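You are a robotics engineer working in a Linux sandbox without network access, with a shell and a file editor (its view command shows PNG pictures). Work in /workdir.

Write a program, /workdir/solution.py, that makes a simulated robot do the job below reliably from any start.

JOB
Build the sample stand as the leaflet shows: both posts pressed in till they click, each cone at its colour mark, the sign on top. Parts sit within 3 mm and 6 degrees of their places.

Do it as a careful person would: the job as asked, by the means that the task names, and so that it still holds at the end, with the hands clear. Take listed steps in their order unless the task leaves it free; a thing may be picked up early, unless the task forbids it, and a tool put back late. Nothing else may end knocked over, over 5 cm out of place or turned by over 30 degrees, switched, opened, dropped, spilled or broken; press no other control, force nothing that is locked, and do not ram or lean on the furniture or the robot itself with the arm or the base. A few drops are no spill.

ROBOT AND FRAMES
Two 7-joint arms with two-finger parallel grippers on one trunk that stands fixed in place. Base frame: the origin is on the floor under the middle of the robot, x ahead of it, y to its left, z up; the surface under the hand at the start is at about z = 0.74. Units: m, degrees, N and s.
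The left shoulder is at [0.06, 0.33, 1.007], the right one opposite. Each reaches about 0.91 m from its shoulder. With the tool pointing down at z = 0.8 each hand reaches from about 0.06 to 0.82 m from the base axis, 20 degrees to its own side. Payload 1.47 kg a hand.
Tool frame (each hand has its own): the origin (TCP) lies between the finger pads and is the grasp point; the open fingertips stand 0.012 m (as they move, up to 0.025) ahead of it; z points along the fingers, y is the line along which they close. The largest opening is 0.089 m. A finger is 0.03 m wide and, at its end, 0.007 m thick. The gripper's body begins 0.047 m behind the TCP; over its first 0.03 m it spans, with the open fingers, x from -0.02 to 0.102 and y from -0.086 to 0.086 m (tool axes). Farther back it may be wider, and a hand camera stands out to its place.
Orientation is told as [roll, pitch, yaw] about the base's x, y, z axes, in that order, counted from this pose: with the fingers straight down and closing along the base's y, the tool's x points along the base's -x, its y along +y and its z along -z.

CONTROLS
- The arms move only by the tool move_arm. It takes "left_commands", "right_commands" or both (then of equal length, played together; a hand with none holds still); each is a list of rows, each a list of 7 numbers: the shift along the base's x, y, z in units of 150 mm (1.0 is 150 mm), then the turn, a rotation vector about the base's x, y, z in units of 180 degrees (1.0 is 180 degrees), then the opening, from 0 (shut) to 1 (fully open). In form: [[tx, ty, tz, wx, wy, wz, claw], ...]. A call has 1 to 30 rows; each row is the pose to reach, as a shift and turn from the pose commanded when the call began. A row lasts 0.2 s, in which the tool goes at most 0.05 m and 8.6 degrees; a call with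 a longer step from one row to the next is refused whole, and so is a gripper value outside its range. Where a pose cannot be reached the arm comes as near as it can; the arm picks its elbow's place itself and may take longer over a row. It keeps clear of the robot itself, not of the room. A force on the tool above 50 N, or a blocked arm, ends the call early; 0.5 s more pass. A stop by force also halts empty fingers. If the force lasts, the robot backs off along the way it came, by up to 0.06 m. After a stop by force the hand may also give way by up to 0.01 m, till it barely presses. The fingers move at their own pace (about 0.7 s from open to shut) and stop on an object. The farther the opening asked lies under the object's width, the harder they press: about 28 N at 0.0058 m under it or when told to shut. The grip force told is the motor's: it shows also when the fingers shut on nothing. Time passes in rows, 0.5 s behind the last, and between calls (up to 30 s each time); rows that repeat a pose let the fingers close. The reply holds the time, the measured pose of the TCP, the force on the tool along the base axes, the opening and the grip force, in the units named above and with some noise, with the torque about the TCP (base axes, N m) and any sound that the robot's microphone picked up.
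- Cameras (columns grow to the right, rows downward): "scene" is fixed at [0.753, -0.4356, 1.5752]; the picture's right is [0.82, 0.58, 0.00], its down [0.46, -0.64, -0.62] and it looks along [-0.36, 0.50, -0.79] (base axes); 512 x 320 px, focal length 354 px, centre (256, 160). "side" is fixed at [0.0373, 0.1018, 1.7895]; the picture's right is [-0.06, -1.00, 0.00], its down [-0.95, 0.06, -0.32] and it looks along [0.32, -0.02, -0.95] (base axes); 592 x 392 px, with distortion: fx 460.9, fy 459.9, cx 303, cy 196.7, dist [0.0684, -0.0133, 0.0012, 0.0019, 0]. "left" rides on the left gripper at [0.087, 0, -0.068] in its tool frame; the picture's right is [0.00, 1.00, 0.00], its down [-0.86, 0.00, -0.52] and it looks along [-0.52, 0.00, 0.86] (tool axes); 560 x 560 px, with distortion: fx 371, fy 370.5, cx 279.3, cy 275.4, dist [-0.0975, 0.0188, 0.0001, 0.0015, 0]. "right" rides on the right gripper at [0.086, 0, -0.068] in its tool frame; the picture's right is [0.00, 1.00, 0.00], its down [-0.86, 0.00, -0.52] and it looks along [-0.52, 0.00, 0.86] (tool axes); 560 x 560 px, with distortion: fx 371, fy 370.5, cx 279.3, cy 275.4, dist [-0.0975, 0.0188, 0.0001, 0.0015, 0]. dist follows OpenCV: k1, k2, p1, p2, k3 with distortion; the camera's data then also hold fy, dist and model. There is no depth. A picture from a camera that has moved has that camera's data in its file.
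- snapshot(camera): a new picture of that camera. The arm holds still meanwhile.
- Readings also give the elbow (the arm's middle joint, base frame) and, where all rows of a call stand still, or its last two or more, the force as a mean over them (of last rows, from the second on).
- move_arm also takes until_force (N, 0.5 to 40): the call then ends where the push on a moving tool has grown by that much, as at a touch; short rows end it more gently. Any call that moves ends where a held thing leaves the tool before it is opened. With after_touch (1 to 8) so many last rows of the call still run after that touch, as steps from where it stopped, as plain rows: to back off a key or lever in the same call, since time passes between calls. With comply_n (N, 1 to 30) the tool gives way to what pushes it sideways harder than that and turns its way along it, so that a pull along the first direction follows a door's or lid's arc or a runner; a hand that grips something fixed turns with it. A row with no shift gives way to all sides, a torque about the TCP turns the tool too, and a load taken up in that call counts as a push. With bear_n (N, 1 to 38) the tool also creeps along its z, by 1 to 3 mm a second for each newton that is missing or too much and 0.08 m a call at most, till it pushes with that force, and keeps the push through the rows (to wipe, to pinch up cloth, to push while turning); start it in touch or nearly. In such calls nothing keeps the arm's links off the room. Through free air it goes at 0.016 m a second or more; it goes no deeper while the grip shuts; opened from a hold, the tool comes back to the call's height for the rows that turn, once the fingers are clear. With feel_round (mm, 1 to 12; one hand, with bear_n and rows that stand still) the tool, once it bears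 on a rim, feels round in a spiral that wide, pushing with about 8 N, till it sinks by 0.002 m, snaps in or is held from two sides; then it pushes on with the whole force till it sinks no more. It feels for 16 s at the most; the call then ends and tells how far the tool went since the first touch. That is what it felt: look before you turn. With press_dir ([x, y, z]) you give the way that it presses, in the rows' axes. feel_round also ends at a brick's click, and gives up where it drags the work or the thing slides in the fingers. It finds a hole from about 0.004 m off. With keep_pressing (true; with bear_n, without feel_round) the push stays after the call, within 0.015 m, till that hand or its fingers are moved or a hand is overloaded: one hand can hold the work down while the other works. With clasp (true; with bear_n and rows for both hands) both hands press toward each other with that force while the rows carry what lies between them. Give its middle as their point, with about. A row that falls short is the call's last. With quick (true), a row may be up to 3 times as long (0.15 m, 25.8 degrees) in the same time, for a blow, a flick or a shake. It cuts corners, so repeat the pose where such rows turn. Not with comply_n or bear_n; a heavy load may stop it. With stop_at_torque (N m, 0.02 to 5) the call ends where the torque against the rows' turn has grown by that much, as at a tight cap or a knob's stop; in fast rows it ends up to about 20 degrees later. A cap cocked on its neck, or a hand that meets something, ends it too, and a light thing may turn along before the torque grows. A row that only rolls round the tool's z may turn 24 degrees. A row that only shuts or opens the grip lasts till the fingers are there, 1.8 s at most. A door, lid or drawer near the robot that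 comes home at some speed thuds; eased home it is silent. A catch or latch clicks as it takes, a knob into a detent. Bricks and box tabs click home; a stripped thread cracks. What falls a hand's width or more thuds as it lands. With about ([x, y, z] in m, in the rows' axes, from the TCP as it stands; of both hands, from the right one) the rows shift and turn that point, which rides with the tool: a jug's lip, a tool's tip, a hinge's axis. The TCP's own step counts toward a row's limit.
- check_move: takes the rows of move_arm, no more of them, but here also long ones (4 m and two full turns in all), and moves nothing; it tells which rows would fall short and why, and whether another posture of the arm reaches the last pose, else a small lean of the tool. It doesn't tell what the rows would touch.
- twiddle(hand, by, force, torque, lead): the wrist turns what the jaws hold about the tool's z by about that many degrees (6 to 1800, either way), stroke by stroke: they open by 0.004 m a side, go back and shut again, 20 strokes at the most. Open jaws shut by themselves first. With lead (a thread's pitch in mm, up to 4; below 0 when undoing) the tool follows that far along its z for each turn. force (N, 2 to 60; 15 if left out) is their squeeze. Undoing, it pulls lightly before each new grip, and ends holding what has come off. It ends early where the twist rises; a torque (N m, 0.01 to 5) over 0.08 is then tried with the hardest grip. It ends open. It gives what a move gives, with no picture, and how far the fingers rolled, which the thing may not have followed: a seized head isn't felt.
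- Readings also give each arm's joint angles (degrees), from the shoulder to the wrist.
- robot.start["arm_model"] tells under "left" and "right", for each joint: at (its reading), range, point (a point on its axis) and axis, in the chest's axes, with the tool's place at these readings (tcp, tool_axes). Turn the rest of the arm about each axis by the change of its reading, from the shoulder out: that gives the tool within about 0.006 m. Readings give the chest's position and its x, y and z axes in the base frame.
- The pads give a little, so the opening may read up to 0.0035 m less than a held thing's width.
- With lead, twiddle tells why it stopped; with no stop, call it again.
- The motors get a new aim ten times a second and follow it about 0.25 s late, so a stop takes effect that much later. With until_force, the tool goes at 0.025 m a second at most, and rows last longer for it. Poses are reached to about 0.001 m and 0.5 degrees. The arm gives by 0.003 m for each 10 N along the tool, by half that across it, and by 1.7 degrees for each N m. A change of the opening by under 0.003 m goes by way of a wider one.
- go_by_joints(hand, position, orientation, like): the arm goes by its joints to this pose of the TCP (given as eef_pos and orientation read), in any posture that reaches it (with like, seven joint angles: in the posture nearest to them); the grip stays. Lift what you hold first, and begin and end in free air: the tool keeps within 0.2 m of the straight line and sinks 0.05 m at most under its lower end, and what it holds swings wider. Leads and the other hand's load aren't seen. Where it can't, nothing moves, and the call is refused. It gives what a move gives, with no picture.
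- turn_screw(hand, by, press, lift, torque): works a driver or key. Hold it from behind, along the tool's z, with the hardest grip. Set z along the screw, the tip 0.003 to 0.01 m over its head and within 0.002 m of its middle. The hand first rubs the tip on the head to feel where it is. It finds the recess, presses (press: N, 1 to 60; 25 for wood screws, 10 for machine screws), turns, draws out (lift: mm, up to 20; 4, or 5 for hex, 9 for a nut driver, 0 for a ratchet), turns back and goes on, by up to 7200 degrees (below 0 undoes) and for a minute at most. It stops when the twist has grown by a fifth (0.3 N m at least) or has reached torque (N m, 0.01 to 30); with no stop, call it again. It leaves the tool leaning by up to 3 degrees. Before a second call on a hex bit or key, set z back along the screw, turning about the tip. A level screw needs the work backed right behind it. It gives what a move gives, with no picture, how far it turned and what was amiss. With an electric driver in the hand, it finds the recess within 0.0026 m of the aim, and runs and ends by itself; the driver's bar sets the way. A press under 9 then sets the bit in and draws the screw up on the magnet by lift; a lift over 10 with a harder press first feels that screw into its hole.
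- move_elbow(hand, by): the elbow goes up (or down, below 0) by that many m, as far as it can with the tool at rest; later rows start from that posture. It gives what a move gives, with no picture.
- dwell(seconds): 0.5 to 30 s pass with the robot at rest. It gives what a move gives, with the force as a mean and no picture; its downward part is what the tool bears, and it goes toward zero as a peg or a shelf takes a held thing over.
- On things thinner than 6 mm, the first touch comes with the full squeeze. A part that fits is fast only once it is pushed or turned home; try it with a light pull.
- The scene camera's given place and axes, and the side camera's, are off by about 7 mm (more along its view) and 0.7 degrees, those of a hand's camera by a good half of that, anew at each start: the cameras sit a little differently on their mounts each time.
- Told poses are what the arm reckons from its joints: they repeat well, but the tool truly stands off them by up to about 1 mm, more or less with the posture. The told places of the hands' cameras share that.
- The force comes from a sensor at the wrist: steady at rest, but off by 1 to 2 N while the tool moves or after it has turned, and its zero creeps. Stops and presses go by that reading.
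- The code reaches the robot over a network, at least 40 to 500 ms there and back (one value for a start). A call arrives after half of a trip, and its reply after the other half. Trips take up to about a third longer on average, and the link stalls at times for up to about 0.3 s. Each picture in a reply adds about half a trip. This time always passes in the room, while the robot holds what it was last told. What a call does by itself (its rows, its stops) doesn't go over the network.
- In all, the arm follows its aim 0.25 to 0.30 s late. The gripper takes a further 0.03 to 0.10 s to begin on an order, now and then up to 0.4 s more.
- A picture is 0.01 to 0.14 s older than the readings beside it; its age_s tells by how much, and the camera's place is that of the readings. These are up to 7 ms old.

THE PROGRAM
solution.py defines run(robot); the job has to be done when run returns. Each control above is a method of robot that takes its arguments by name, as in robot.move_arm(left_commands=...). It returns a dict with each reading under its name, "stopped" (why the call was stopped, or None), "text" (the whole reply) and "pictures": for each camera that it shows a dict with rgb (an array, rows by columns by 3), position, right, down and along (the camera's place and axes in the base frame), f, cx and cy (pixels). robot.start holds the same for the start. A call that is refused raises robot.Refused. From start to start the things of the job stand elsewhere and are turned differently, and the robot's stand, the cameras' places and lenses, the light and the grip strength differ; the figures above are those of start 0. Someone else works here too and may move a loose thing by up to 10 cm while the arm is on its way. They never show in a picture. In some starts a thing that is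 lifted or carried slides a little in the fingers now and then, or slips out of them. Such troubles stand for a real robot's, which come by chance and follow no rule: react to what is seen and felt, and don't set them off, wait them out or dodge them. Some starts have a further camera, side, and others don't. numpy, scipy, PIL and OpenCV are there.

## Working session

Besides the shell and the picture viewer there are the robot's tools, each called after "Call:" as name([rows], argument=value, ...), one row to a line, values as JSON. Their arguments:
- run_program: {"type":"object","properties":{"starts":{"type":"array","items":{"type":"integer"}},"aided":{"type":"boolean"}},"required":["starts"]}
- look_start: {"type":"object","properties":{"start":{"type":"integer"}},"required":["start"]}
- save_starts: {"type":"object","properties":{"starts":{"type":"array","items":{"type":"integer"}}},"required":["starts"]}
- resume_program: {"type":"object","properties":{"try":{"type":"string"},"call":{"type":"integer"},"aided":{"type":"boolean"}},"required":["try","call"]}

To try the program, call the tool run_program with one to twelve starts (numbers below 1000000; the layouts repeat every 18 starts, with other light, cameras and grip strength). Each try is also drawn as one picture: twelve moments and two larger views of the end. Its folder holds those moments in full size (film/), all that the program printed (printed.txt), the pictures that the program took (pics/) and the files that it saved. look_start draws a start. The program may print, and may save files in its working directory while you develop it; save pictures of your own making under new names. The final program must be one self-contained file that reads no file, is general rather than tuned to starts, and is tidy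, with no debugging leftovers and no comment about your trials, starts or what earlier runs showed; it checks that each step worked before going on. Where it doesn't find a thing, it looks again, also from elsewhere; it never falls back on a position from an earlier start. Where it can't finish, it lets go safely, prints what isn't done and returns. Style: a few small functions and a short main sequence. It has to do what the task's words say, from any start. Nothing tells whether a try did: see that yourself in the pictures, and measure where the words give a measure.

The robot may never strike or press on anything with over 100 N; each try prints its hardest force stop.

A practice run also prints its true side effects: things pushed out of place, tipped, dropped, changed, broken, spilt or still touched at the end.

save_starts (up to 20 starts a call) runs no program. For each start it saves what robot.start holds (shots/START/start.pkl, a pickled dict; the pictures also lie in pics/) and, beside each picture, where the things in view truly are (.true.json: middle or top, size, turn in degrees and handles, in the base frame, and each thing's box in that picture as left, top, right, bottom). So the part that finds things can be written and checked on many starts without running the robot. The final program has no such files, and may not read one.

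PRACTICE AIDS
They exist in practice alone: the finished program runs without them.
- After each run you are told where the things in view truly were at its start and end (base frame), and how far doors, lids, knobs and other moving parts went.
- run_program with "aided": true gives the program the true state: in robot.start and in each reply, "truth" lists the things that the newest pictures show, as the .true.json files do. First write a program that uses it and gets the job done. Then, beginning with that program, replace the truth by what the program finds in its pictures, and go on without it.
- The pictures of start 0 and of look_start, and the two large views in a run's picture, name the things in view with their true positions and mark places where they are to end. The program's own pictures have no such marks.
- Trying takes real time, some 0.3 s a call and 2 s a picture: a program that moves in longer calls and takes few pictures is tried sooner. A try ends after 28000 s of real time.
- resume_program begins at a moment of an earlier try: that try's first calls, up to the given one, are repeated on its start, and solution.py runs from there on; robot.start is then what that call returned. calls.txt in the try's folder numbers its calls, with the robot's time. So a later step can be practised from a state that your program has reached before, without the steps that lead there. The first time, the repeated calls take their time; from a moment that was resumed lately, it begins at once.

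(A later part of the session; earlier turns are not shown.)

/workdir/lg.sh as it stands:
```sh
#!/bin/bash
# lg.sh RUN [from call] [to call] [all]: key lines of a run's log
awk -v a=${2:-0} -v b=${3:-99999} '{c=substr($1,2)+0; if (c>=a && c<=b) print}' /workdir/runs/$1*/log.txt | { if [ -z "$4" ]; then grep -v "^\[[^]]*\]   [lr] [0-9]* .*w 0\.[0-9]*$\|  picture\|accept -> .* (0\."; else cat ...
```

```bash
cd /workdir && grep -n "DROP" runs/035_start38/log.txt; n=$(grep "DROP" runs/035_start38/log.txt | head -1 | sed 's/^\[\([0-9]*\).*/\1/'); W=200 ./lg.sh 035_start38 $((n-12)) $((n+45)) all; cat t46.py
```

```text
186:[94 199s cpu39] DROP hole plate 0.49 (0.3945,0.1899,0.8765) tilt0.1 yaw89.9
[82]   picture 27
[82] track -> PLATE (0.3895,0.2598,0.7683) yaw89.9 share 0.83 views 1.0
[82] accept -> hole plate (0.3895,0.2598,0.7683) yaw89.9 of 0.83/1.0
[82] is_seated -> False [-139.9 -145.5  -53. ]
[83] plan_pick -> left grip 0 (0.3896,0.2718,0.7783) yaw89.9
[84]   l 11  [0.3893, 0.2717, 0.8387] [0.0, 0.1, 89.9] F [0.1, -0.2, 0.0] w 0.0887
[85]   l 1  [0.3893, 0.2717, 0.8387] [-0.1, 0.1, 89.9] F [0.2, 0.2, 0.0] w 0.076
[86]   picture 28
[86] track -> PLATE (0.3899,0.2599,0.7682) yaw89.9 share 0.96 views 0.8
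[87]   l 3 uf5 [0.3906, 0.2722, 0.8335] [0.3, -0.3, 89.9] F [0.0, 0.1, 0.0] w 0.076
[88]   l 16 uf4 [0.39, 0.2717, 0.771] [0.1, 0.1, 89.9] F [0.0, -0.3, 0.0] w 0.076
[89]   picture 29
[89] track -> PLATE (0.3899,0.2599,0.7685) tilt0.1 yaw89.9 share 0.88 views 0.7
[90]   l 4 uf8 [0.3898, 0.2719, 0.779] [0.1, 0.1, 89.9] F [0.1, 0.0, 0.0] w 0.076
[91]   l 1  [0.39, 0.2718, 0.7791] [-0.3, -0.2, 89.9] F [0.0, 0.0, 0.5] w 0.058
[92]   l 4  [0.3893, 0.2721, 0.8185] [-0.1, 0.1, 89.9] F [0.1, 0.1, -0.5] w 0.058
[93]   picture 30
[93] track_held -> PLATE (0.3892,0.2600,0.8078) tilt0.1 yaw89.9 share 0.88 views 0.7 moved(tool) [0.1 0.1 0.7] [-0.1  0.   0. ]
[94] DROP hole plate 0.49 (0.3945,0.1899,0.8765) tilt0.1 yaw89.9
[95]   l 7  [0.3999, 0.1316, 0.9563] [-0.3, -0.3, 89.8] F [0.1, 0.1, 0.3] w 0.0
[96]   l 1  [0.4, 0.1318, 0.956] [-0.3, -0.2, 89.8] F [-0.2, -0.1, 0.2] w 0.0
[97]   l 1  [0.3999, 0.1318, 0.956] [-0.3, -0.2, 89.8] F [-0.1, 0.0, 0.3] w 0.0632
[97] travel TROUBLE it slipped out of the fingers
[97] fit_in TROUBLE it slipped out of the fingers
[98]   l 14  [0.3433, 0.1009, 1.0502] [0.1, 0.0, 18.3] F [0.0, -0.2, 0.1] w 0.0632
[99]   l 1  [0.3433, 0.1009, 1.0501] [0.1, 0.0, 18.4] F [0.0, -0.2, 0.2] w 0.0887
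[100]   picture 31
[100] track -> BASE_WITH_POSTS (0.5345,0.1198,0.7622) yaw-90.1 share 0.82 views 0.9
[100] accept -> base (0.5347,0.1195,0.7623) yaw-90.1 of 0.82/0.9
[100] track -> CONE (0.5868,-0.1201,0.8035) yaw3.0 share 0.85 views 0.7
[100] accept -> cone 3 (0.5868,-0.1201,0.8035) yaw3.0 of 0.85/0.7
[100] track -> SIGN (0.3896,-0.0300,0.7776) tilt0.4 yaw90.0 share 0.92 views 1.0
[100] accept -> sign (0.3896,-0.0300,0.7776) yaw90.0 of 0.92/1.0
[100] track -> PLATE (0.5219,0.1319,0.8233) tilt0.3 yaw-93.5 share 0.22 views 1.0
[100] accept -> hole plate False of 0.22/1.0
[101]   l 16  [0.4184, 0.0632, 1.0505] [0.2, 0.0, 108.2] F [0.0, -0.2, 0.4] w 0.0887
[102]   picture 32
[102] track -> BASE_WITH_POSTS (0.5346,0.1197,0.7623) yaw-90.1 share 0.86 views 0.9
[102] accept -> base (0.5347,0.1196,0.7623) yaw-90.1 of 0.86/0.9
[102] track -> PLATE (0.5316,0.1139,0.8220) tilt0.1 yaw-91.5 share 0.21 views 0.9
[102] accept -> hole plate False of 0.21/0.9
[102] accept -> hole plate (0.3921,0.2266,0.7682) yaw90.2 of 0.90/2.0 0.57/1.9 0.53/2.0 0.42/1.9 0.22/2.0
[103]   l 14  [0.4525, 0.2295, 1.0494] [0.0, 0.0, -177.2] F [0.0, 0.0, 0.0] w 0.0887
[104]   picture 33
[104] track -> PLATE (0.3925,0.2265,0.7681) yaw90.2 share 0.83 views 1.0
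[104] accept -> hole plate (0.3925,0.2265,0.7681) yaw90.2 of 0.83/1.0
[104] is_seated -> False [-106.6 -142.4  -53.2]
[105]   l 13  [0.4682, 0.151, 1.05] [-0.2, -0.1, 93.1] F [0.2, 0.0, 0.1] w 0.0887
[106]   l 12  [0.4809, 0.0935, 1.0499] [0.2, 0.2, 26.0] F [0.5, 0.3, 0.1] w 0.0887
[107]   picture 34
[107] track -> BASE_WITH_POSTS (0.5348,0.1194,0.7624) yaw-90.1 share 0.85 views 1.0
[107] accept -> base (0.5347,0.1195,0.7623) yaw-90.1 of 0.85/1.0
[108] plan_pick -> left grip 0 (0.3925,0.2385,0.7781) yaw90.2
[109]   l 13  [0.3924, 0.2386, 0.838] [-0.3, 0.1, 90.4] F [0.2, -0.2, 0.3] w 0.0887
[110]   l 1  [0.3924, 0.2386, 0.838] [-0.3, 0.1, 90.4] F [-0.2, 0.1, 0.2] w 0.076
[111]   picture 35
[111] track -> PLATE (0.3921,0.2266,0.7682) yaw90.2 share 0.95 views 0.8
[112]   l 3 uf5 [0.3918, 0.2384, 0.8329] [0.0, -0.1, 89.9] F [0.1, -0.1, 0.0] w 0.076
[113]   l 16 uf4 [0.3923, 0.2384, 0.7719] [0.1, -0.1, 90.4] F [0.1, 0.3, 0.1] w 0.076
[114]   picture 36
[114] track -> PLATE (0.3920,0.2266,0.7683) tilt0.1 yaw90.1 share 0.89 views 0.7
[115]   l 4 uf8 [0.3924, 0.2388, 0.7787] [0.1, -0.1, 90.4] F [0.0, 0.1, 0.1] w 0.076
[116]   l 1  [0.3897, 0.2387, 0.7778] [0.4, -0.2, 89.9] F [-2.7, -1.1, -0.1] w 0.0699
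[117]   l 1  [0.3898, 0.2387, 0.7779] [0.4, -0.2, 89.9] F [0.1, -0.3, -0.1] w 0.076
[118]   l 4  [0.3927, 0.2389, 0.8287] [0.2, 0.1, 90.0] F [0.0, 0.2, -0.3] w 0.0757
[118] take TROUBLE the fingers did not close on it
[119]   l 12  [0.3414, 0.194, 1.0502] [-0.1, 0.0, 32.9] F [0.1, -0.2, 0.1] w 0.0757
[120]   l 1  [0.3414, 0.194, 1.0501] [-0.1, 0.1, 32.9] F [0.0, 0.1, -0.2] w 0.0887
[121]   picture 37
[121] track -> BASE_WITH_POSTS (0.5342,0.1197,0.7620) yaw-90.2 share 0.86 views 0.9
[121] accept -> base (0.5346,0.1196,0.7623) yaw-90.1 of 0.86/0.9
[121] track -> PLATE (0.3919,0.2265,0.7682) yaw90.1 share 0.82 views 1.0
[121] accept -> hole plate (0.3919,0.2265,0.7682) yaw90.1 of 0.82/1.0
[121] is_seated -> False [-106.6 -143.   -53.1]
[122]   l 9  [0.4807, 0.0932, 1.0499] [-0.1, -0.2, 26.0] F [0.0, 0.0, 0.0] w 0.0887
[123]   picture 38
[123] track -> BASE_WITH_POSTS (0.5346,0.1195,0.7624) yaw-90.1 share 0.83 views 1.0
[123] accept -> base (0.5346,0.1196,0.7623) yaw-90.1 of 0.83/1.0
[124] plan_pick -> left grip 0 (0.3918,0.2385,0.7782) yaw90.1
[125]   l 13  [0.3914, 0.238, 0.8382] [0.0, -0.2, 90.3] F [-0.2, 0.0, -0.2] w 0.0887
[126]   l 1  [0.3915, 0.2379, 0.8382] [0.0, -0.2, 90.3] F [-0.3, 0.0, -0.1] w 0.076
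[127]   picture 39
[127] track -> PLATE (0.3923,0.2263,0.7682) yaw90.2 share 0.96 views 0.8
[128]   l 3 uf5 [0.3928, 0.239, 0.8327] [0.1, 0.5, 90.2] F [0.2, 0.0, 0.2] w 0.0757
[129]   l 16 uf4 [0.3917, 0.238, 0.7719] [0.1, -0.2, 90.1] F [0.0, 0.1, -0.1] w 0.076
[130]   picture 40
[130] track -> PLATE (0.3921,0.2265,0.7682) tilt0.1 yaw90.1 share 0.89 views 0.7
[131]   l 4 uf8 [0.3927, 0.2391, 0.7788] [0.1, -0.2, 90.2] F [-0.5, 0.0, -0.3] w 0.076
[132]   l 1  [0.3898, 0.239, 0.7783] [0.3, 0.1, 90.0] F [-7.4, 0.5, 2.8] w 0.0699
[133]   l 1  [0.3898, 0.239, 0.7783] [0.3, 0.1, 89.9] F [0.0, 0.2, -0.3] w 0.0757
[134]   l 4  [0.3923, 0.2384, 0.8284] [-0.1, -0.3, 90.0] F [-0.2, -0.1, 0.0] w 0.076
[134] take TROUBLE the fingers did not close on it
[135]   l 12  [0.3419, 0.195, 1.0502] [-0.2, 0.3, 32.8] F [0.1, 0.0, 0.0] w 0.076
[136]   l 1  [0.3419, 0.195, 1.0501] [-0.2, 0.3, 32.8] F [0.0, 0.0, -0.1] w 0.0887
[137]   picture 41
[137] track -> BASE_WITH_POSTS (0.5345,0.1196,0.7621) yaw-90.2 share 0.86 views 0.9
[137] accept -> base (0.5346,0.1196,0.7623) yaw-90.1 of 0.86/0.9
[137] track -> PLATE (0.3921,0.2265,0.7682) yaw90.1 share 0.83 views 1.0
[137] accept -> hole plate (0.3921,0.2265,0.7682) yaw90.1 of 0.83/1.0
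[137] is_seated -> False [-106.6 -142.7  -53. ]
[138]   l 9  [0.4808, 0.0927, 1.0498] [0.1, -0.1, 26.0] F [-0.2, 0.2, -0.1] w 0.0887
[139]   picture 42
[139] track -> BASE_WITH_POSTS (0.5347,0.1194,0.7624) yaw-90.1 share 0.84 views 1.0
[139] accept -> base (0.5346,0.1195,0.7623) yaw-90.1 of 0.84/1.0
from dv import *
run=sys.argv[1]; R=rec(run); ns=[int(a) for a in sys.argv[2:]]
sheet([draw(R[n],[],1,label=str(n)) for n in ns],3,s=0.8)
```

View /workdir/runs/035_start38/film.png

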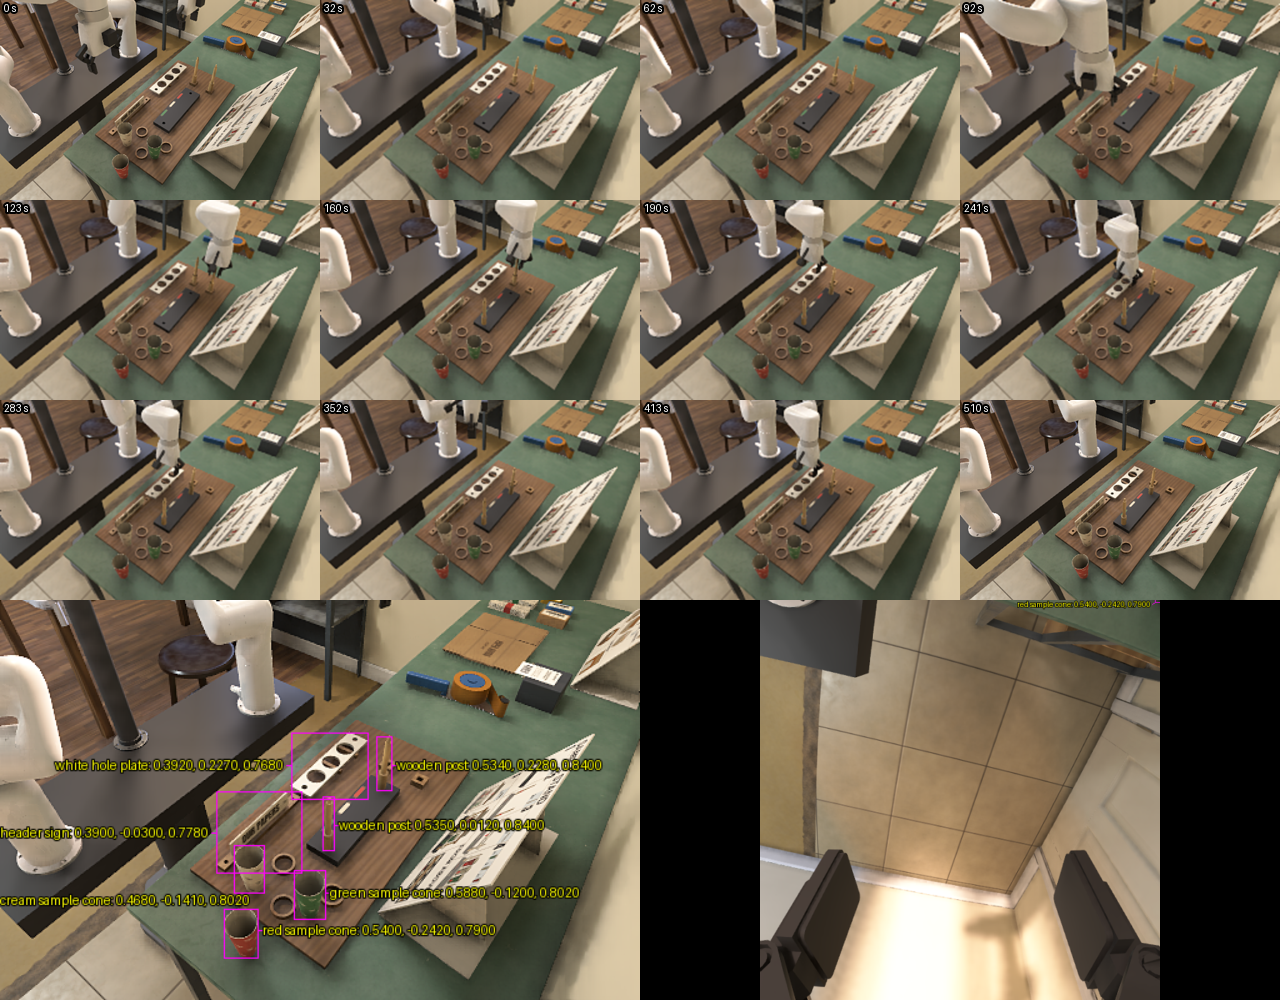

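```bash
cd /workdir && grep -n "DROP" runs/035_start40/log.txt; n=$(grep "DROP" runs/035_start40/log.txt | tail -1 | sed 's/^\[\([0-9]*\).*/\1/'); W=170 ./lg.sh 035_start40 $((n)) $((n+150)) | grep -v "track -> BASE\|track -> SIGN\|is_seated" | head -120
```

```text
98:[48 119s cpu30] DROP post 1 0.54 (0.4612,0.0945,0.8744) tilt0.1 yaw-17.0
306:[143 302s cpu95] DROP hole plate 0.22 (0.2916,0.1873,0.8306) tilt0.1 yaw89.9
481:[229 465s cpu112] DROP cone 2 0.78 (0.4343,0.0702,0.9913) tilt0.0 yaw14.9
[229] DROP cone 2 0.78 (0.4343,0.0702,0.9913) yaw14.9
[230]   r 14  [0.4345, 0.0708, 0.9408] [0.2, 0.0, -60.2] F [0.4, -0.5, -0.1] w 0.0 heard: thud
[232] travel TROUBLE it slipped out of the fingers
[232] fit_in TROUBLE it slipped out of the fingers
[235] track -> CONE (0.5218,-0.1622,0.8023) yaw0.2 share 0.77 views 0.7
[235] track -> CONE (0.4349,0.0693,0.8221) yaw-90.1 share 0.20 views 0.7
[235] accept -> cone 2 False of 0.20/0.7
[237] track -> CONE (0.5216,-0.1625,0.8023) yaw0.2 share 0.83 views 1.0
[237] track -> CONE (0.4344,0.0698,0.8220) yaw-90.1 share 0.26 views 0.7
[237] accept -> cone 2 False of 0.26/0.7
[237] accept -> cone 2 False of 0.25/2.0 0.23/1.5 0.22/2.0 0.20/1.3 0.20/1.3
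[239] track -> CONE (0.5214,-0.1626,0.8024) yaw0.2 share 0.83 views 0.8
[239] track -> CONE (0.5927,-0.0067,0.7607) tilt83.2 yaw-96.5 share 0.82 views 1.0
[243] plan_pick -> right grip 46 (0.5802,-0.0337,0.7802) tilt36.4 yaw-104.1
[247] track -> CONE (0.5945,-0.0084,0.7640) tilt79.2 yaw-96.5 share 0.92 views 1.0
[249]   r 16 uf4 [0.5798, -0.0316, 0.7917] [32.0, -23.1, -103.9] F [-0.1, -0.8, 0.8] w 0.0728 STOP 15 (right hand): the force on the tool change
[250] track -> CONE (0.5941,-0.0083,0.7641) tilt79.3 yaw-96.4 share 0.90 views 1.0
[251] take TROUBLE the fingers met something on their way
[254] track -> CONE (0.5218,-0.1627,0.8024) yaw0.2 share 0.88 views 1.0
[254] track -> CONE (0.5937,-0.0081,0.7640) tilt79.3 yaw-96.5 share 0.87 views 1.0
[257] plan_pick -> right grip 12 (0.5850,-0.0075,0.7795) tilt40.1 yaw-75.0
[261] track -> CONE (0.5946,-0.0080,0.7639) tilt79.9 yaw-96.0 share 0.81 views 1.0
[263]   r 16 uf4 [0.5786, -0.0163, 0.7916] [32.8, 25.3, -74.5] F [-0.2, -0.4, 0.8] w 0.0627 STOP 12 (right hand): the force on the tool change
[264] track -> CONE (0.5944,-0.0081,0.7638) tilt79.9 yaw-96.5 share 0.83 views 1.0
[265] take TROUBLE the fingers met something on their way
[268] track -> CONE (0.5219,-0.1626,0.8024) yaw0.2 share 0.89 views 1.0
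[268] track -> CONE (0.5942,-0.0078,0.7637) tilt79.9 yaw-96.5 share 0.85 views 1.0
[271] plan_pick -> right grip 36 (0.5845,-0.0113,0.7808) tilt38.2 yaw-103.4
[275] track -> CONE (0.5943,-0.0089,0.7638) tilt79.2 yaw-96.7 share 0.90 views 1.0
[277]   r 16 uf4 [0.5794, -0.0062, 0.7916] [32.0, -22.7, -103.6] F [0.2, -0.3, 0.6] w 0.068 STOP 14 (right hand): the force on the tool change
[278] track -> CONE (0.5940,-0.0087,0.7641) tilt79.2 yaw-96.4 share 0.89 views 1.0
[279] take TROUBLE the fingers met something on their way
[282] track -> CONE (0.5220,-0.1624,0.8024) yaw0.2 share 0.89 views 1.0
[282] track -> CONE (0.5939,-0.0079,0.7640) tilt79.2 yaw-96.5 share 0.89 views 1.0
[285] plan_pick -> right grip 58 (0.5835,-0.0633,0.7915) tilt20.8 yaw-89.4
[289]   r 24 uf3 [0.5972, -0.003, 0.8103] [0.0, 0.3, 0.0] F [0.0, -0.1, 0.5] w 0.0 STOP 23 (right hand): the force on the tool change
[294] track -> CONE (0.5222,-0.1628,0.8024) yaw0.2 share 0.86 views 1.0
[294] track -> CONE (0.5931,-0.0069,0.7629) tilt79.4 yaw-94.5 share 0.90 views 1.0
[297] plan_pick -> right grip 12 (0.5843,-0.0066,0.7785) tilt40.2 yaw-73.2
[301] track -> CONE (0.5930,-0.0058,0.7642) tilt79.9 yaw-94.0 share 0.94 views 1.0
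[303]   r 15 uf4 [0.5782, -0.0133, 0.7919] [32.6, 25.2, -72.8] F [0.1, -0.8, 0.8] w 0.0627 STOP 12 (right hand): the force on the tool change
[304] track -> CONE (0.5926,-0.0064,0.7644) tilt79.8 yaw-94.6 share 0.92 views 1.0
[305] take TROUBLE the fingers met something on their way
[308] track -> CONE (0.5220,-0.1626,0.8024) yaw0.2 share 0.86 views 1.0
[308] track -> CONE (0.5926,-0.0060,0.7643) tilt79.8 yaw-94.5 share 0.87 views 1.0
[311] plan_pick -> right grip 36 (0.5831,-0.0098,0.7814) tilt38.3 yaw-101.6
[315] track -> CONE (0.5927,-0.0071,0.7639) tilt78.9 yaw-94.9 share 0.90 views 1.0
[317]   r 16 uf4 [0.5773, -0.0047, 0.7915] [32.4, -23.1, -102.1] F [-0.5, -0.5, 0.9] w 0.068 STOP 13 (right hand): the force on the tool change
[318] track -> CONE (0.5924,-0.0070,0.7640) tilt78.9 yaw-94.5 share 0.86 views 1.0
[319] take TROUBLE the fingers met something on their way
[322] track -> CONE (0.5216,-0.1628,0.8024) yaw0.2 share 0.89 views 1.0
[322] track -> CONE (0.5920,-0.0065,0.7639) tilt78.9 yaw-94.5 share 0.90 views 1.0
[325] plan_pick -> right grip 46 (0.5807,-0.0325,0.7854) tilt38.9 yaw-102.1
[329] track -> CONE (0.5928,-0.0067,0.7641) tilt78.9 yaw-94.5 share 0.90 views 1.0
[331]   r 16 uf4 [0.579, -0.029, 0.7918] [32.4, -23.4, -102.0] F [0.0, -0.1, 0.2] w 0.0728 STOP 15 (right hand): the force on the tool change
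[332] track -> CONE (0.5928,-0.0065,0.7642) tilt79.0 yaw-94.4 share 0.88 views 1.0
[333] take TROUBLE the fingers met something on their way
[336] track -> CONE (0.5219,-0.1625,0.8024) yaw0.2 share 0.84 views 1.0
[336] track -> CONE (0.5925,-0.0062,0.7641) tilt79.0 yaw-94.5 share 0.86 views 1.0
[339] plan_pick -> right grip 58 (0.5837,-0.0618,0.7919) tilt20.6 yaw-87.8
[343]   r 24 uf3 [0.5956, -0.001, 0.8098] [0.1, 0.2, -29.8] F [0.1, 0.0, 0.6] w 0.0 STOP 23 (right hand): the force on the tool change
[348] track -> CONE (0.5219,-0.1625,0.8024) yaw0.2 share 0.88 views 1.0
[348] track -> CONE (0.5921,-0.0055,0.7641) tilt79.0 yaw-94.3 share 0.83 views 1.0
[351] plan_pick -> right grip 12 (0.5833,-0.0051,0.7796) tilt39.9 yaw-73.1
[355] track -> CONE (0.5930,-0.0053,0.7643) tilt79.6 yaw-92.6 share 0.90 views 1.0
[357]   r 16 uf4 [0.5778, -0.0129, 0.7918] [32.5, 24.8, -71.9] F [-0.1, -0.2, 1.1] w 0.0627 STOP 13 (right hand): the force on the tool change
[358] track -> CONE (0.5931,-0.0055,0.7644) tilt79.6 yaw-94.4 share 0.80 views 1.0
[359] take TROUBLE the fingers met something on their way
[362] track -> CONE (0.5217,-0.1624,0.8023) yaw0.2 share 0.88 views 1.0
[362] track -> CONE (0.5924,-0.0051,0.7643) tilt79.6 yaw-94.4 share 0.88 views 1.0
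[365] plan_pick -> right grip 36 (0.5830,-0.0090,0.7815) tilt38.3 yaw-100.5
[369] track -> CONE (0.5929,-0.0062,0.7642) tilt78.9 yaw-94.8 share 0.88 views 1.0
[371]   r 16 uf4 [0.5786, -0.0043, 0.7914] [31.9, -23.2, -101.3] F [-0.5, -0.9, 1.1] w 0.068 STOP 13 (right hand): the force on the tool change
[372] track -> CONE (0.5927,-0.0063,0.7643) tilt78.9 yaw-94.3 share 0.88 views 1.0
[373] take TROUBLE the fingers met something on their way
[376] track -> CONE (0.5221,-0.1625,0.8024) yaw0.2 share 0.87 views 1.0
[376] track -> CONE (0.5928,-0.0058,0.7642) tilt78.9 yaw-94.3 share 0.91 views 1.0
[379] plan_pick -> right grip 48 (0.5818,-0.0448,0.7872) tilt31.9 yaw-80.8
```

View /workdir/runs/035_start40/film.png

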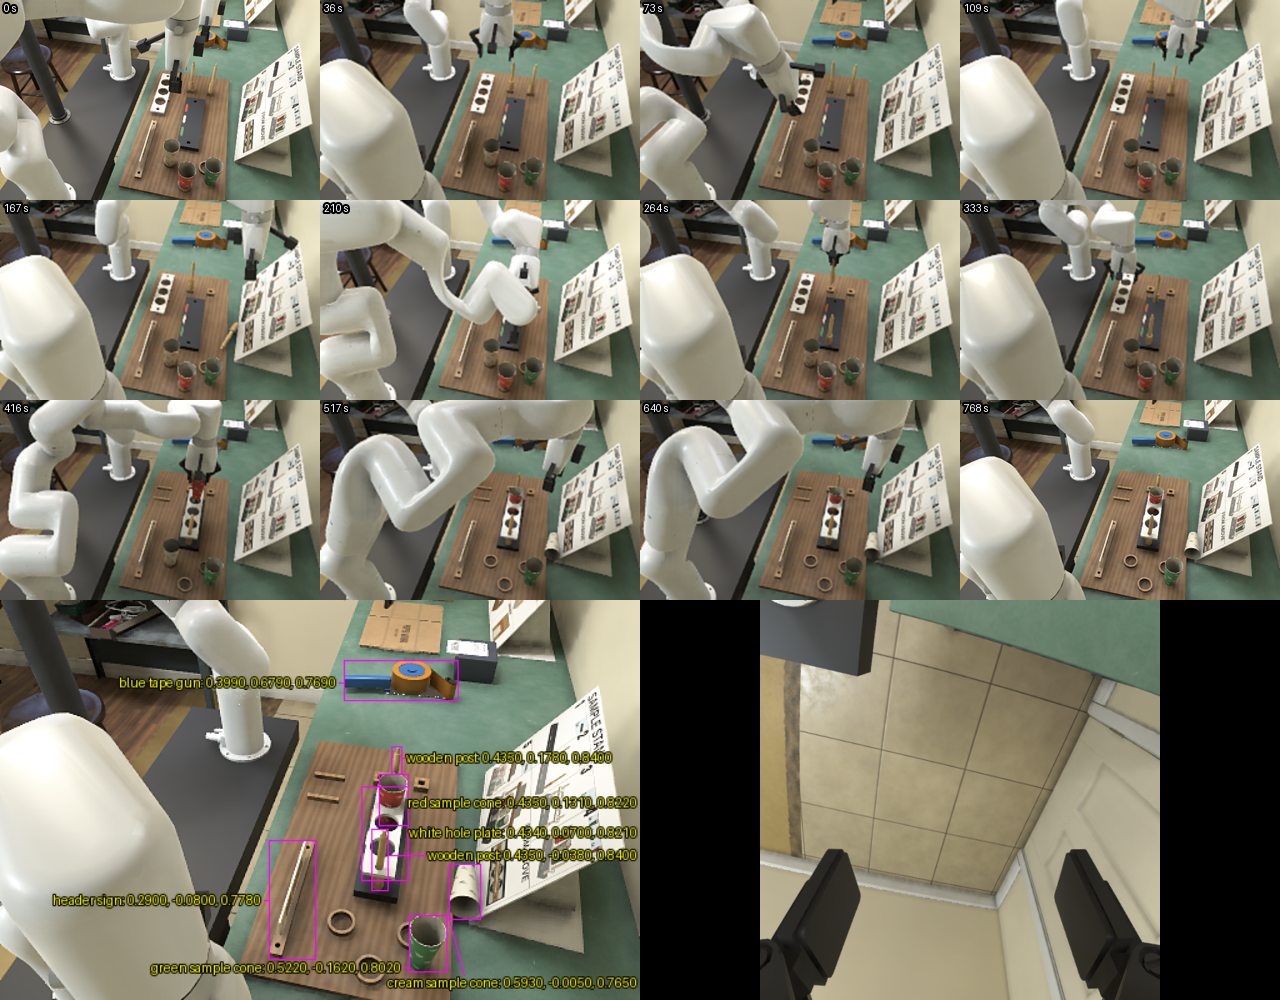

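```bash
cd /workdir && n=$(grep "DROP" runs/035_start44/log.txt | tail -1 | sed 's/^\[\([0-9]*\).*/\1/'); W=170 ./lg.sh 035_start44 $((n)) $((n+150)) all | grep  "picture\|cone 3\|DROP\|leaflet" | head -60; echo; n=$(grep "DROP" runs/035_start45/log.txt | tail -1 | sed 's/^\[\([0-9]*\).*/\1/'); W=170 ./lg.sh 035_start45 $((n)) $((n+100)) all | grep  "picture\|cone 1\|DROP\|plan_pick\|TROUBLE\|STOP" | head -90
```

```text
[254] DROP cone 3 0.3 (0.5679,-0.2303,0.9922) tilt0.2 yaw4.8
[260]   picture 66
[260] accept -> cone 3 False of 0.38/0.7
[262]   picture 67
[262] accept -> cone 3 False of 0.25/0.7
[262] accept -> cone 3 False of 0.32/1.7 0.29/1.3 0.29/1.7 0.24/2.0 0.22/2.0
[262] accept -> cone 3 False of 0.53/1.9 0.41/1.5 0.39/1.0 0.38/1.3 0.35/2.0
[262] accept -> cone 3 False of 0.56/2.0 0.49/1.8 0.49/1.9 0.45/0.2 0.36/2.0
[262] accept -> cone 3 False of 0.58/2.0 0.52/0.7 0.50/1.7 0.45/2.0 0.45/2.0
[264]   picture 68
[264] accept -> cone 3 False of 0.26/0.8
[264] accept -> cone 3 False of 0.24/2.4 0.18/2.8 0.18/2.9 0.18/2.9 0.17/3.0
[264] accept -> cone 3 False of 0.38/2.1 0.35/2.7 0.32/3.0 0.28/3.0 0.25/3.0
[264] accept -> cone 3 False of 0.39/3.0 0.38/3.0 0.38/3.0 0.28/3.0 0.26/3.0
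[264] accept -> cone 3 False of 0.42/3.0 0.40/3.0 0.39/3.0 0.38/3.0 0.38/2.5
[266]   picture 69
[266] accept -> cone 3 False of 0.28/0.5
[266] accept -> cone 3 False of 0.30/1.0 0.27/1.5 0.25/1.3 0.24/1.8 0.20/2.0
[266] accept -> cone 3 False of 0.42/0.9 0.41/2.8 0.35/2.1 0.33/2.1 0.32/2.9
[266] accept -> cone 3 False of 0.40/2.6 0.40/2.8 0.36/3.0 0.34/1.9 0.32/1.2
[266] accept -> cone 3 False of 0.44/2.0 0.43/0.9 0.41/2.1 0.36/2.4 0.35/2.1
[268]   picture 70
[268] accept -> cone 3 False of 0.22/0.6
[268] accept -> cone 3 False of 0.35/1.3 0.34/1.7 0.28/1.3 0.26/1.8 0.25/1.8
[268] accept -> cone 3 False of 0.35/2.4 0.34/2.5 0.30/0.7 0.27/1.7 0.27/2.2
[268] accept -> cone 3 False of 0.38/2.0 0.38/1.2 0.32/1.8 0.32/2.0 0.31/2.1
[268] accept -> cone 3 False of 0.37/2.3 0.34/2.4 0.33/2.4 0.27/2.9 0.27/2.4
[271]   picture 71
[271] accept -> cone 3 False of 0.60/0.0
[273]   picture 72
[273] accept -> cone 3 False of 0.51/0.0
[273] accept -> cone 3 False of 0.26/2.0 0.24/1.7 0.24/1.5 0.22/1.0 0.19/1.6
[273] accept -> cone 3 False of 0.46/1.6 0.32/1.7 0.32/2.0 0.30/2.0 0.30/1.8
[273] accept -> cone 3 False of 0.40/1.0 0.37/1.2 0.37/0.9 0.37/2.0 0.36/1.2
[273] accept -> cone 3 False of 0.52/1.0 0.51/1.8 0.49/1.3 0.48/1.0 0.48/1.3
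[276]   picture 73
[276] accept -> cone 3 False of 0.31/0.7
[276] accept -> cone 3 False of 0.58/0.7 0.32/0.8 0.28/0.8 0.25/2.1 0.21/1.0
[276] accept -> cone 3 False of 0.41/1.8 0.37/1.6 0.34/1.9 0.33/2.0 0.30/2.0
[276] accept -> cone 3 False of 0.83/0.7 0.83/0.7 0.66/0.7 0.50/0.7 0.47/0.8
[276] accept -> cone 3 False of 0.45/1.7 0.39/2.3 0.38/2.0 0.38/1.7 0.36/2.4
[279]   picture 74
[279] accept -> cone 3 False of 0.60/0.0
[281]   picture 75
[281] accept -> cone 3 False of 0.60/0.0
[281] accept -> cone 3 False of 0.35/1.0 0.34/1.8 0.33/0.9 0.25/2.0 0.23/1.7
[281] accept -> cone 3 False of 0.41/1.6 0.36/2.0 0.28/2.0 0.28/2.0 0.25/2.0
[281] accept -> cone 3 False of 0.52/2.0 0.51/2.0 0.46/2.0 0.34/1.6 0.33/1.8
[281] accept -> cone 3 False of 0.64/1.6 0.51/1.0 0.37/2.0 0.36/2.0 0.34/2.0
[283]   picture 76
[283] accept -> cone 3 False of 0.31/0.7
[283] accept -> cone 3 False of 0.36/1.0 0.33/2.8 0.28/2.1 0.27/3.0 0.21/1.5
[283] accept -> cone 3 False of 0.38/2.1 0.30/2.6 0.28/2.6 0.28/3.0 0.25/3.0
[283] accept -> cone 3 False of 0.61/3.0 0.49/3.0 0.48/3.0 0.44/2.3 0.44/2.3
[283] accept -> cone 3 False of 0.66/2.3 0.60/2.4 0.57/2.4 0.55/2.9 0.33/3.0
[286]   picture 77
[286] accept -> cone 3 False of 0.18/0.7
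[286] accept -> cone 3 False of 0.36/1.0 0.35/0.6 0.29/3.0 0.27/0.8 0.24/2.1
[286] accept -> cone 3 False of 0.32/3.0 0.29/2.9 0.27/3.0 0.26/3.0 0.22/2.8
[286] accept -> cone 3 False of 0.45/0.9 0.44/0.9 0.43/0.9 0.40/3.0 0.38/3.0

[211] DROP cone 1 0.83 (0.4399,-0.0156,0.9241) tilt12.4 yaw-36.0
[214] travel TROUBLE it slipped out of the fingers
[214] fit_in TROUBLE it slipped out of the fingers
[218]   picture 60
[218] accept -> cone 1 False of 0.18/0.7
[220]   picture 61
[220] accept -> cone 1 False of 0.29/0.7
[220] accept -> cone 1 False of 0.29/2.0 0.27/1.7 0.26/1.9 0.23/1.4 0.21/1.8
[220] accept -> cone 1 False of 0.69/0.9 0.64/1.0 0.53/1.1 0.46/1.0 0.41/2.0
[220] accept -> cone 1 False of 0.38/1.7 0.33/0.4 0.33/0.4 0.32/2.0 0.30/2.0
[220] accept -> cone 1 False of 0.84/0.9 0.84/0.9 0.59/1.0 0.57/1.0 0.47/2.0
[222]   picture 62
[222] accept -> cone 1 False of 0.25/0.7
[222] accept -> cone 1 False of 0.33/2.3 0.27/1.8 0.25/2.2 0.19/1.9 0.18/3.0
[222] accept -> cone 1 (0.1821,-0.0160,0.7556) tilt83.6 yaw93.2 of 0.68/2.1 0.64/0.9 0.44/1.1 0.41/2.6 0.37/3.0
[225]   picture 63
[225] accept -> cone 1 (0.1772,-0.0166,0.7537) tilt83.5 yaw88.3 of 0.74/1.0
[227]   picture 64
[228] plan_pick -> left grip 4 (0.1769,-0.0286,0.7658) tilt0.5 yaw88.3
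[231]   picture 65
[234]   picture 66
[235] take TROUBLE the fingers met something on their way
[238]   picture 67
[238] accept -> cone 1 False of 0.73/1.0
[240]   picture 68
[240] accept -> cone 1 False of 0.23/0.6
[240] accept -> cone 1 False of 0.32/1.8 0.28/0.9 0.27/2.0 0.26/2.0 0.24/2.0
[240] accept -> cone 1 False of 0.56/0.8 0.52/2.0 0.51/0.8 0.40/2.0 0.38/2.0
[240] accept -> cone 1 False of 0.51/1.0 0.44/1.0 0.44/1.0 0.43/1.0 0.43/1.0
[240] accept -> cone 1 False of 0.93/2.0 0.92/2.0 0.92/2.0 0.64/1.0 0.63/1.0
[242]   picture 69
[242] accept -> cone 1 False of 0.55/0.1
[242] accept -> cone 1 False of 0.23/2.8 0.23/1.4 0.19/3.0 0.19/3.0 0.19/3.0
[242] accept -> cone 1 (0.1783,-0.0155,0.7528) tilt82.7 yaw90.4 of 0.67/3.0 0.45/2.6 0.36/2.0 0.35/3.0 0.34/2.4
[244]   picture 70
[244] accept -> cone 1 (0.1782,-0.0167,0.7517) tilt82.7 yaw88.4 of 0.81/1.0
[246]   picture 71
[247] plan_pick -> left grip 14 (0.1772,-0.0517,0.7608) tilt1.3 yaw88.4
[250]   picture 72
[253]   picture 73
[254] take TROUBLE the fingers met something on their way
[257]   picture 74
[257] accept -> cone 1 False of 0.94/1.0
[259]   picture 75
[259] accept -> cone 1 False of 0.21/0.6
[259] accept -> cone 1 False of 0.29/1.8 0.26/2.0 0.24/2.0 0.23/0.6 0.21/2.0
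[259] accept -> cone 1 False of 0.50/0.6 0.49/0.8 0.48/1.8 0.46/1.8 0.46/2.0
[259] accept -> cone 1 False of 0.41/1.0 0.41/1.0 0.32/2.0 0.32/2.0 0.32/2.0
[259] accept -> cone 1 False of 0.92/2.0 0.92/2.0 0.91/2.0 0.62/1.0 0.61/1.0
[261]   picture 76
[261] accept -> cone 1 False of 0.53/0.0
[261] accept -> cone 1 False of 0.23/2.7 0.23/3.0 0.21/3.0 0.21/1.6 0.20/3.0
[261] accept -> cone 1 False of 0.54/3.0 0.51/2.5 0.39/2.1 0.37/2.1 0.35/3.0
[261] accept -> cone 1 False of 0.36/1.0 0.32/1.3 0.30/1.0 0.30/1.5 0.30/1.0
[261] accept -> cone 1 False of 0.91/3.0 0.58/1.1 0.56/0.8 0.51/0.9 0.51/0.9
[263]   picture 77
[263] accept -> cone 1 False of 0.12/0.6
[263] accept -> cone 1 False of 0.22/3.0 0.22/1.6 0.22/1.0 0.21/2.8 0.19/2.1
[263] accept -> cone 1 (0.1782,-0.0175,0.7542) tilt83.2 yaw89.8 of 0.75/3.0 0.52/2.6 0.39/3.0 0.36/2.3 0.35/3.0
[265]   picture 78
[265] accept -> cone 1 False of 0.91/1.0
[265] accept -> cone 1 False of 0.23/1.3 0.21/2.4 0.21/1.5 0.20/2.2 0.20/1.5
[265] accept -> cone 1 False of 0.44/3.0 0.41/2.5 0.41/2.3 0.37/3.0 0.37/3.0
[265] accept -> cone 1 False of 0.68/0.4 0.32/0.1 0.31/3.0 0.31/3.0 0.30/3.0
[265] accept -> cone 1 False of 0.89/3.0 0.89/3.0 0.88/3.0 0.52/2.5 0.48/2.1
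[268]   picture 79
[268] accept -> cone 1 False of 0.30/0.8
[268] accept -> cone 1 False of 0.33/2.3 0.31/1.3 0.28/1.4 0.28/1.0 0.22/2.1
[268] accept -> cone 1 False of 0.54/2.7 0.50/1.3 0.47/2.5 0.41/2.4 0.39/3.0
[268] accept -> cone 1 False of 0.38/2.1 0.33/3.0 0.32/2.8 0.32/0.8 0.32/3.0
[268] accept -> cone 1 False of 0.82/2.6 0.81/2.6 0.47/3.0 0.46/3.0 0.46/3.0
[270]   picture 80
[270] accept -> cone 1 False of 0.19/0.7
[270] accept -> cone 1 False of 0.38/1.7 0.36/1.9 0.26/1.9 0.25/1.8 0.25/1.8
[270] accept -> cone 1 False of 0.50/2.6 0.45/2.7 0.42/3.0 0.42/3.0 0.40/2.6
[270] accept -> cone 1 False of 0.46/0.6 0.43/0.9 0.43/0.4 0.42/2.2 0.40/0.4
[270] accept -> cone 1 False of 0.79/2.7 0.78/2.7 0.77/2.7 0.55/1.3 0.45/3.0
[272]   picture 81
[272] accept -> cone 1 False of 0.60/0.0
[272] accept -> cone 1 False of 0.42/1.0 0.36/1.6 0.26/1.5 0.22/1.6 0.20/2.4
[272] accept -> cone 1 (0.1836,-0.0184,0.7575) tilt83.8 yaw92.0 of 0.69/1.4 0.45/2.0 0.44/1.9 0.38/2.3 0.38/2.2
[274]   picture 82
[274] accept -> cone 1 (0.1761,-0.0158,0.7566) tilt83.7 yaw87.2 of 0.61/1.0
[276]   picture 83
[277] plan_pick -> left grip 24 (0.1739,-0.0675,0.7644) tilt0.3 yaw87.6
[280]   picture 84
[283]   picture 85
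[284] take TROUBLE the fingers met something on their way
[287]   picture 86
[287] accept -> cone 1 False of 0.89/1.0
```

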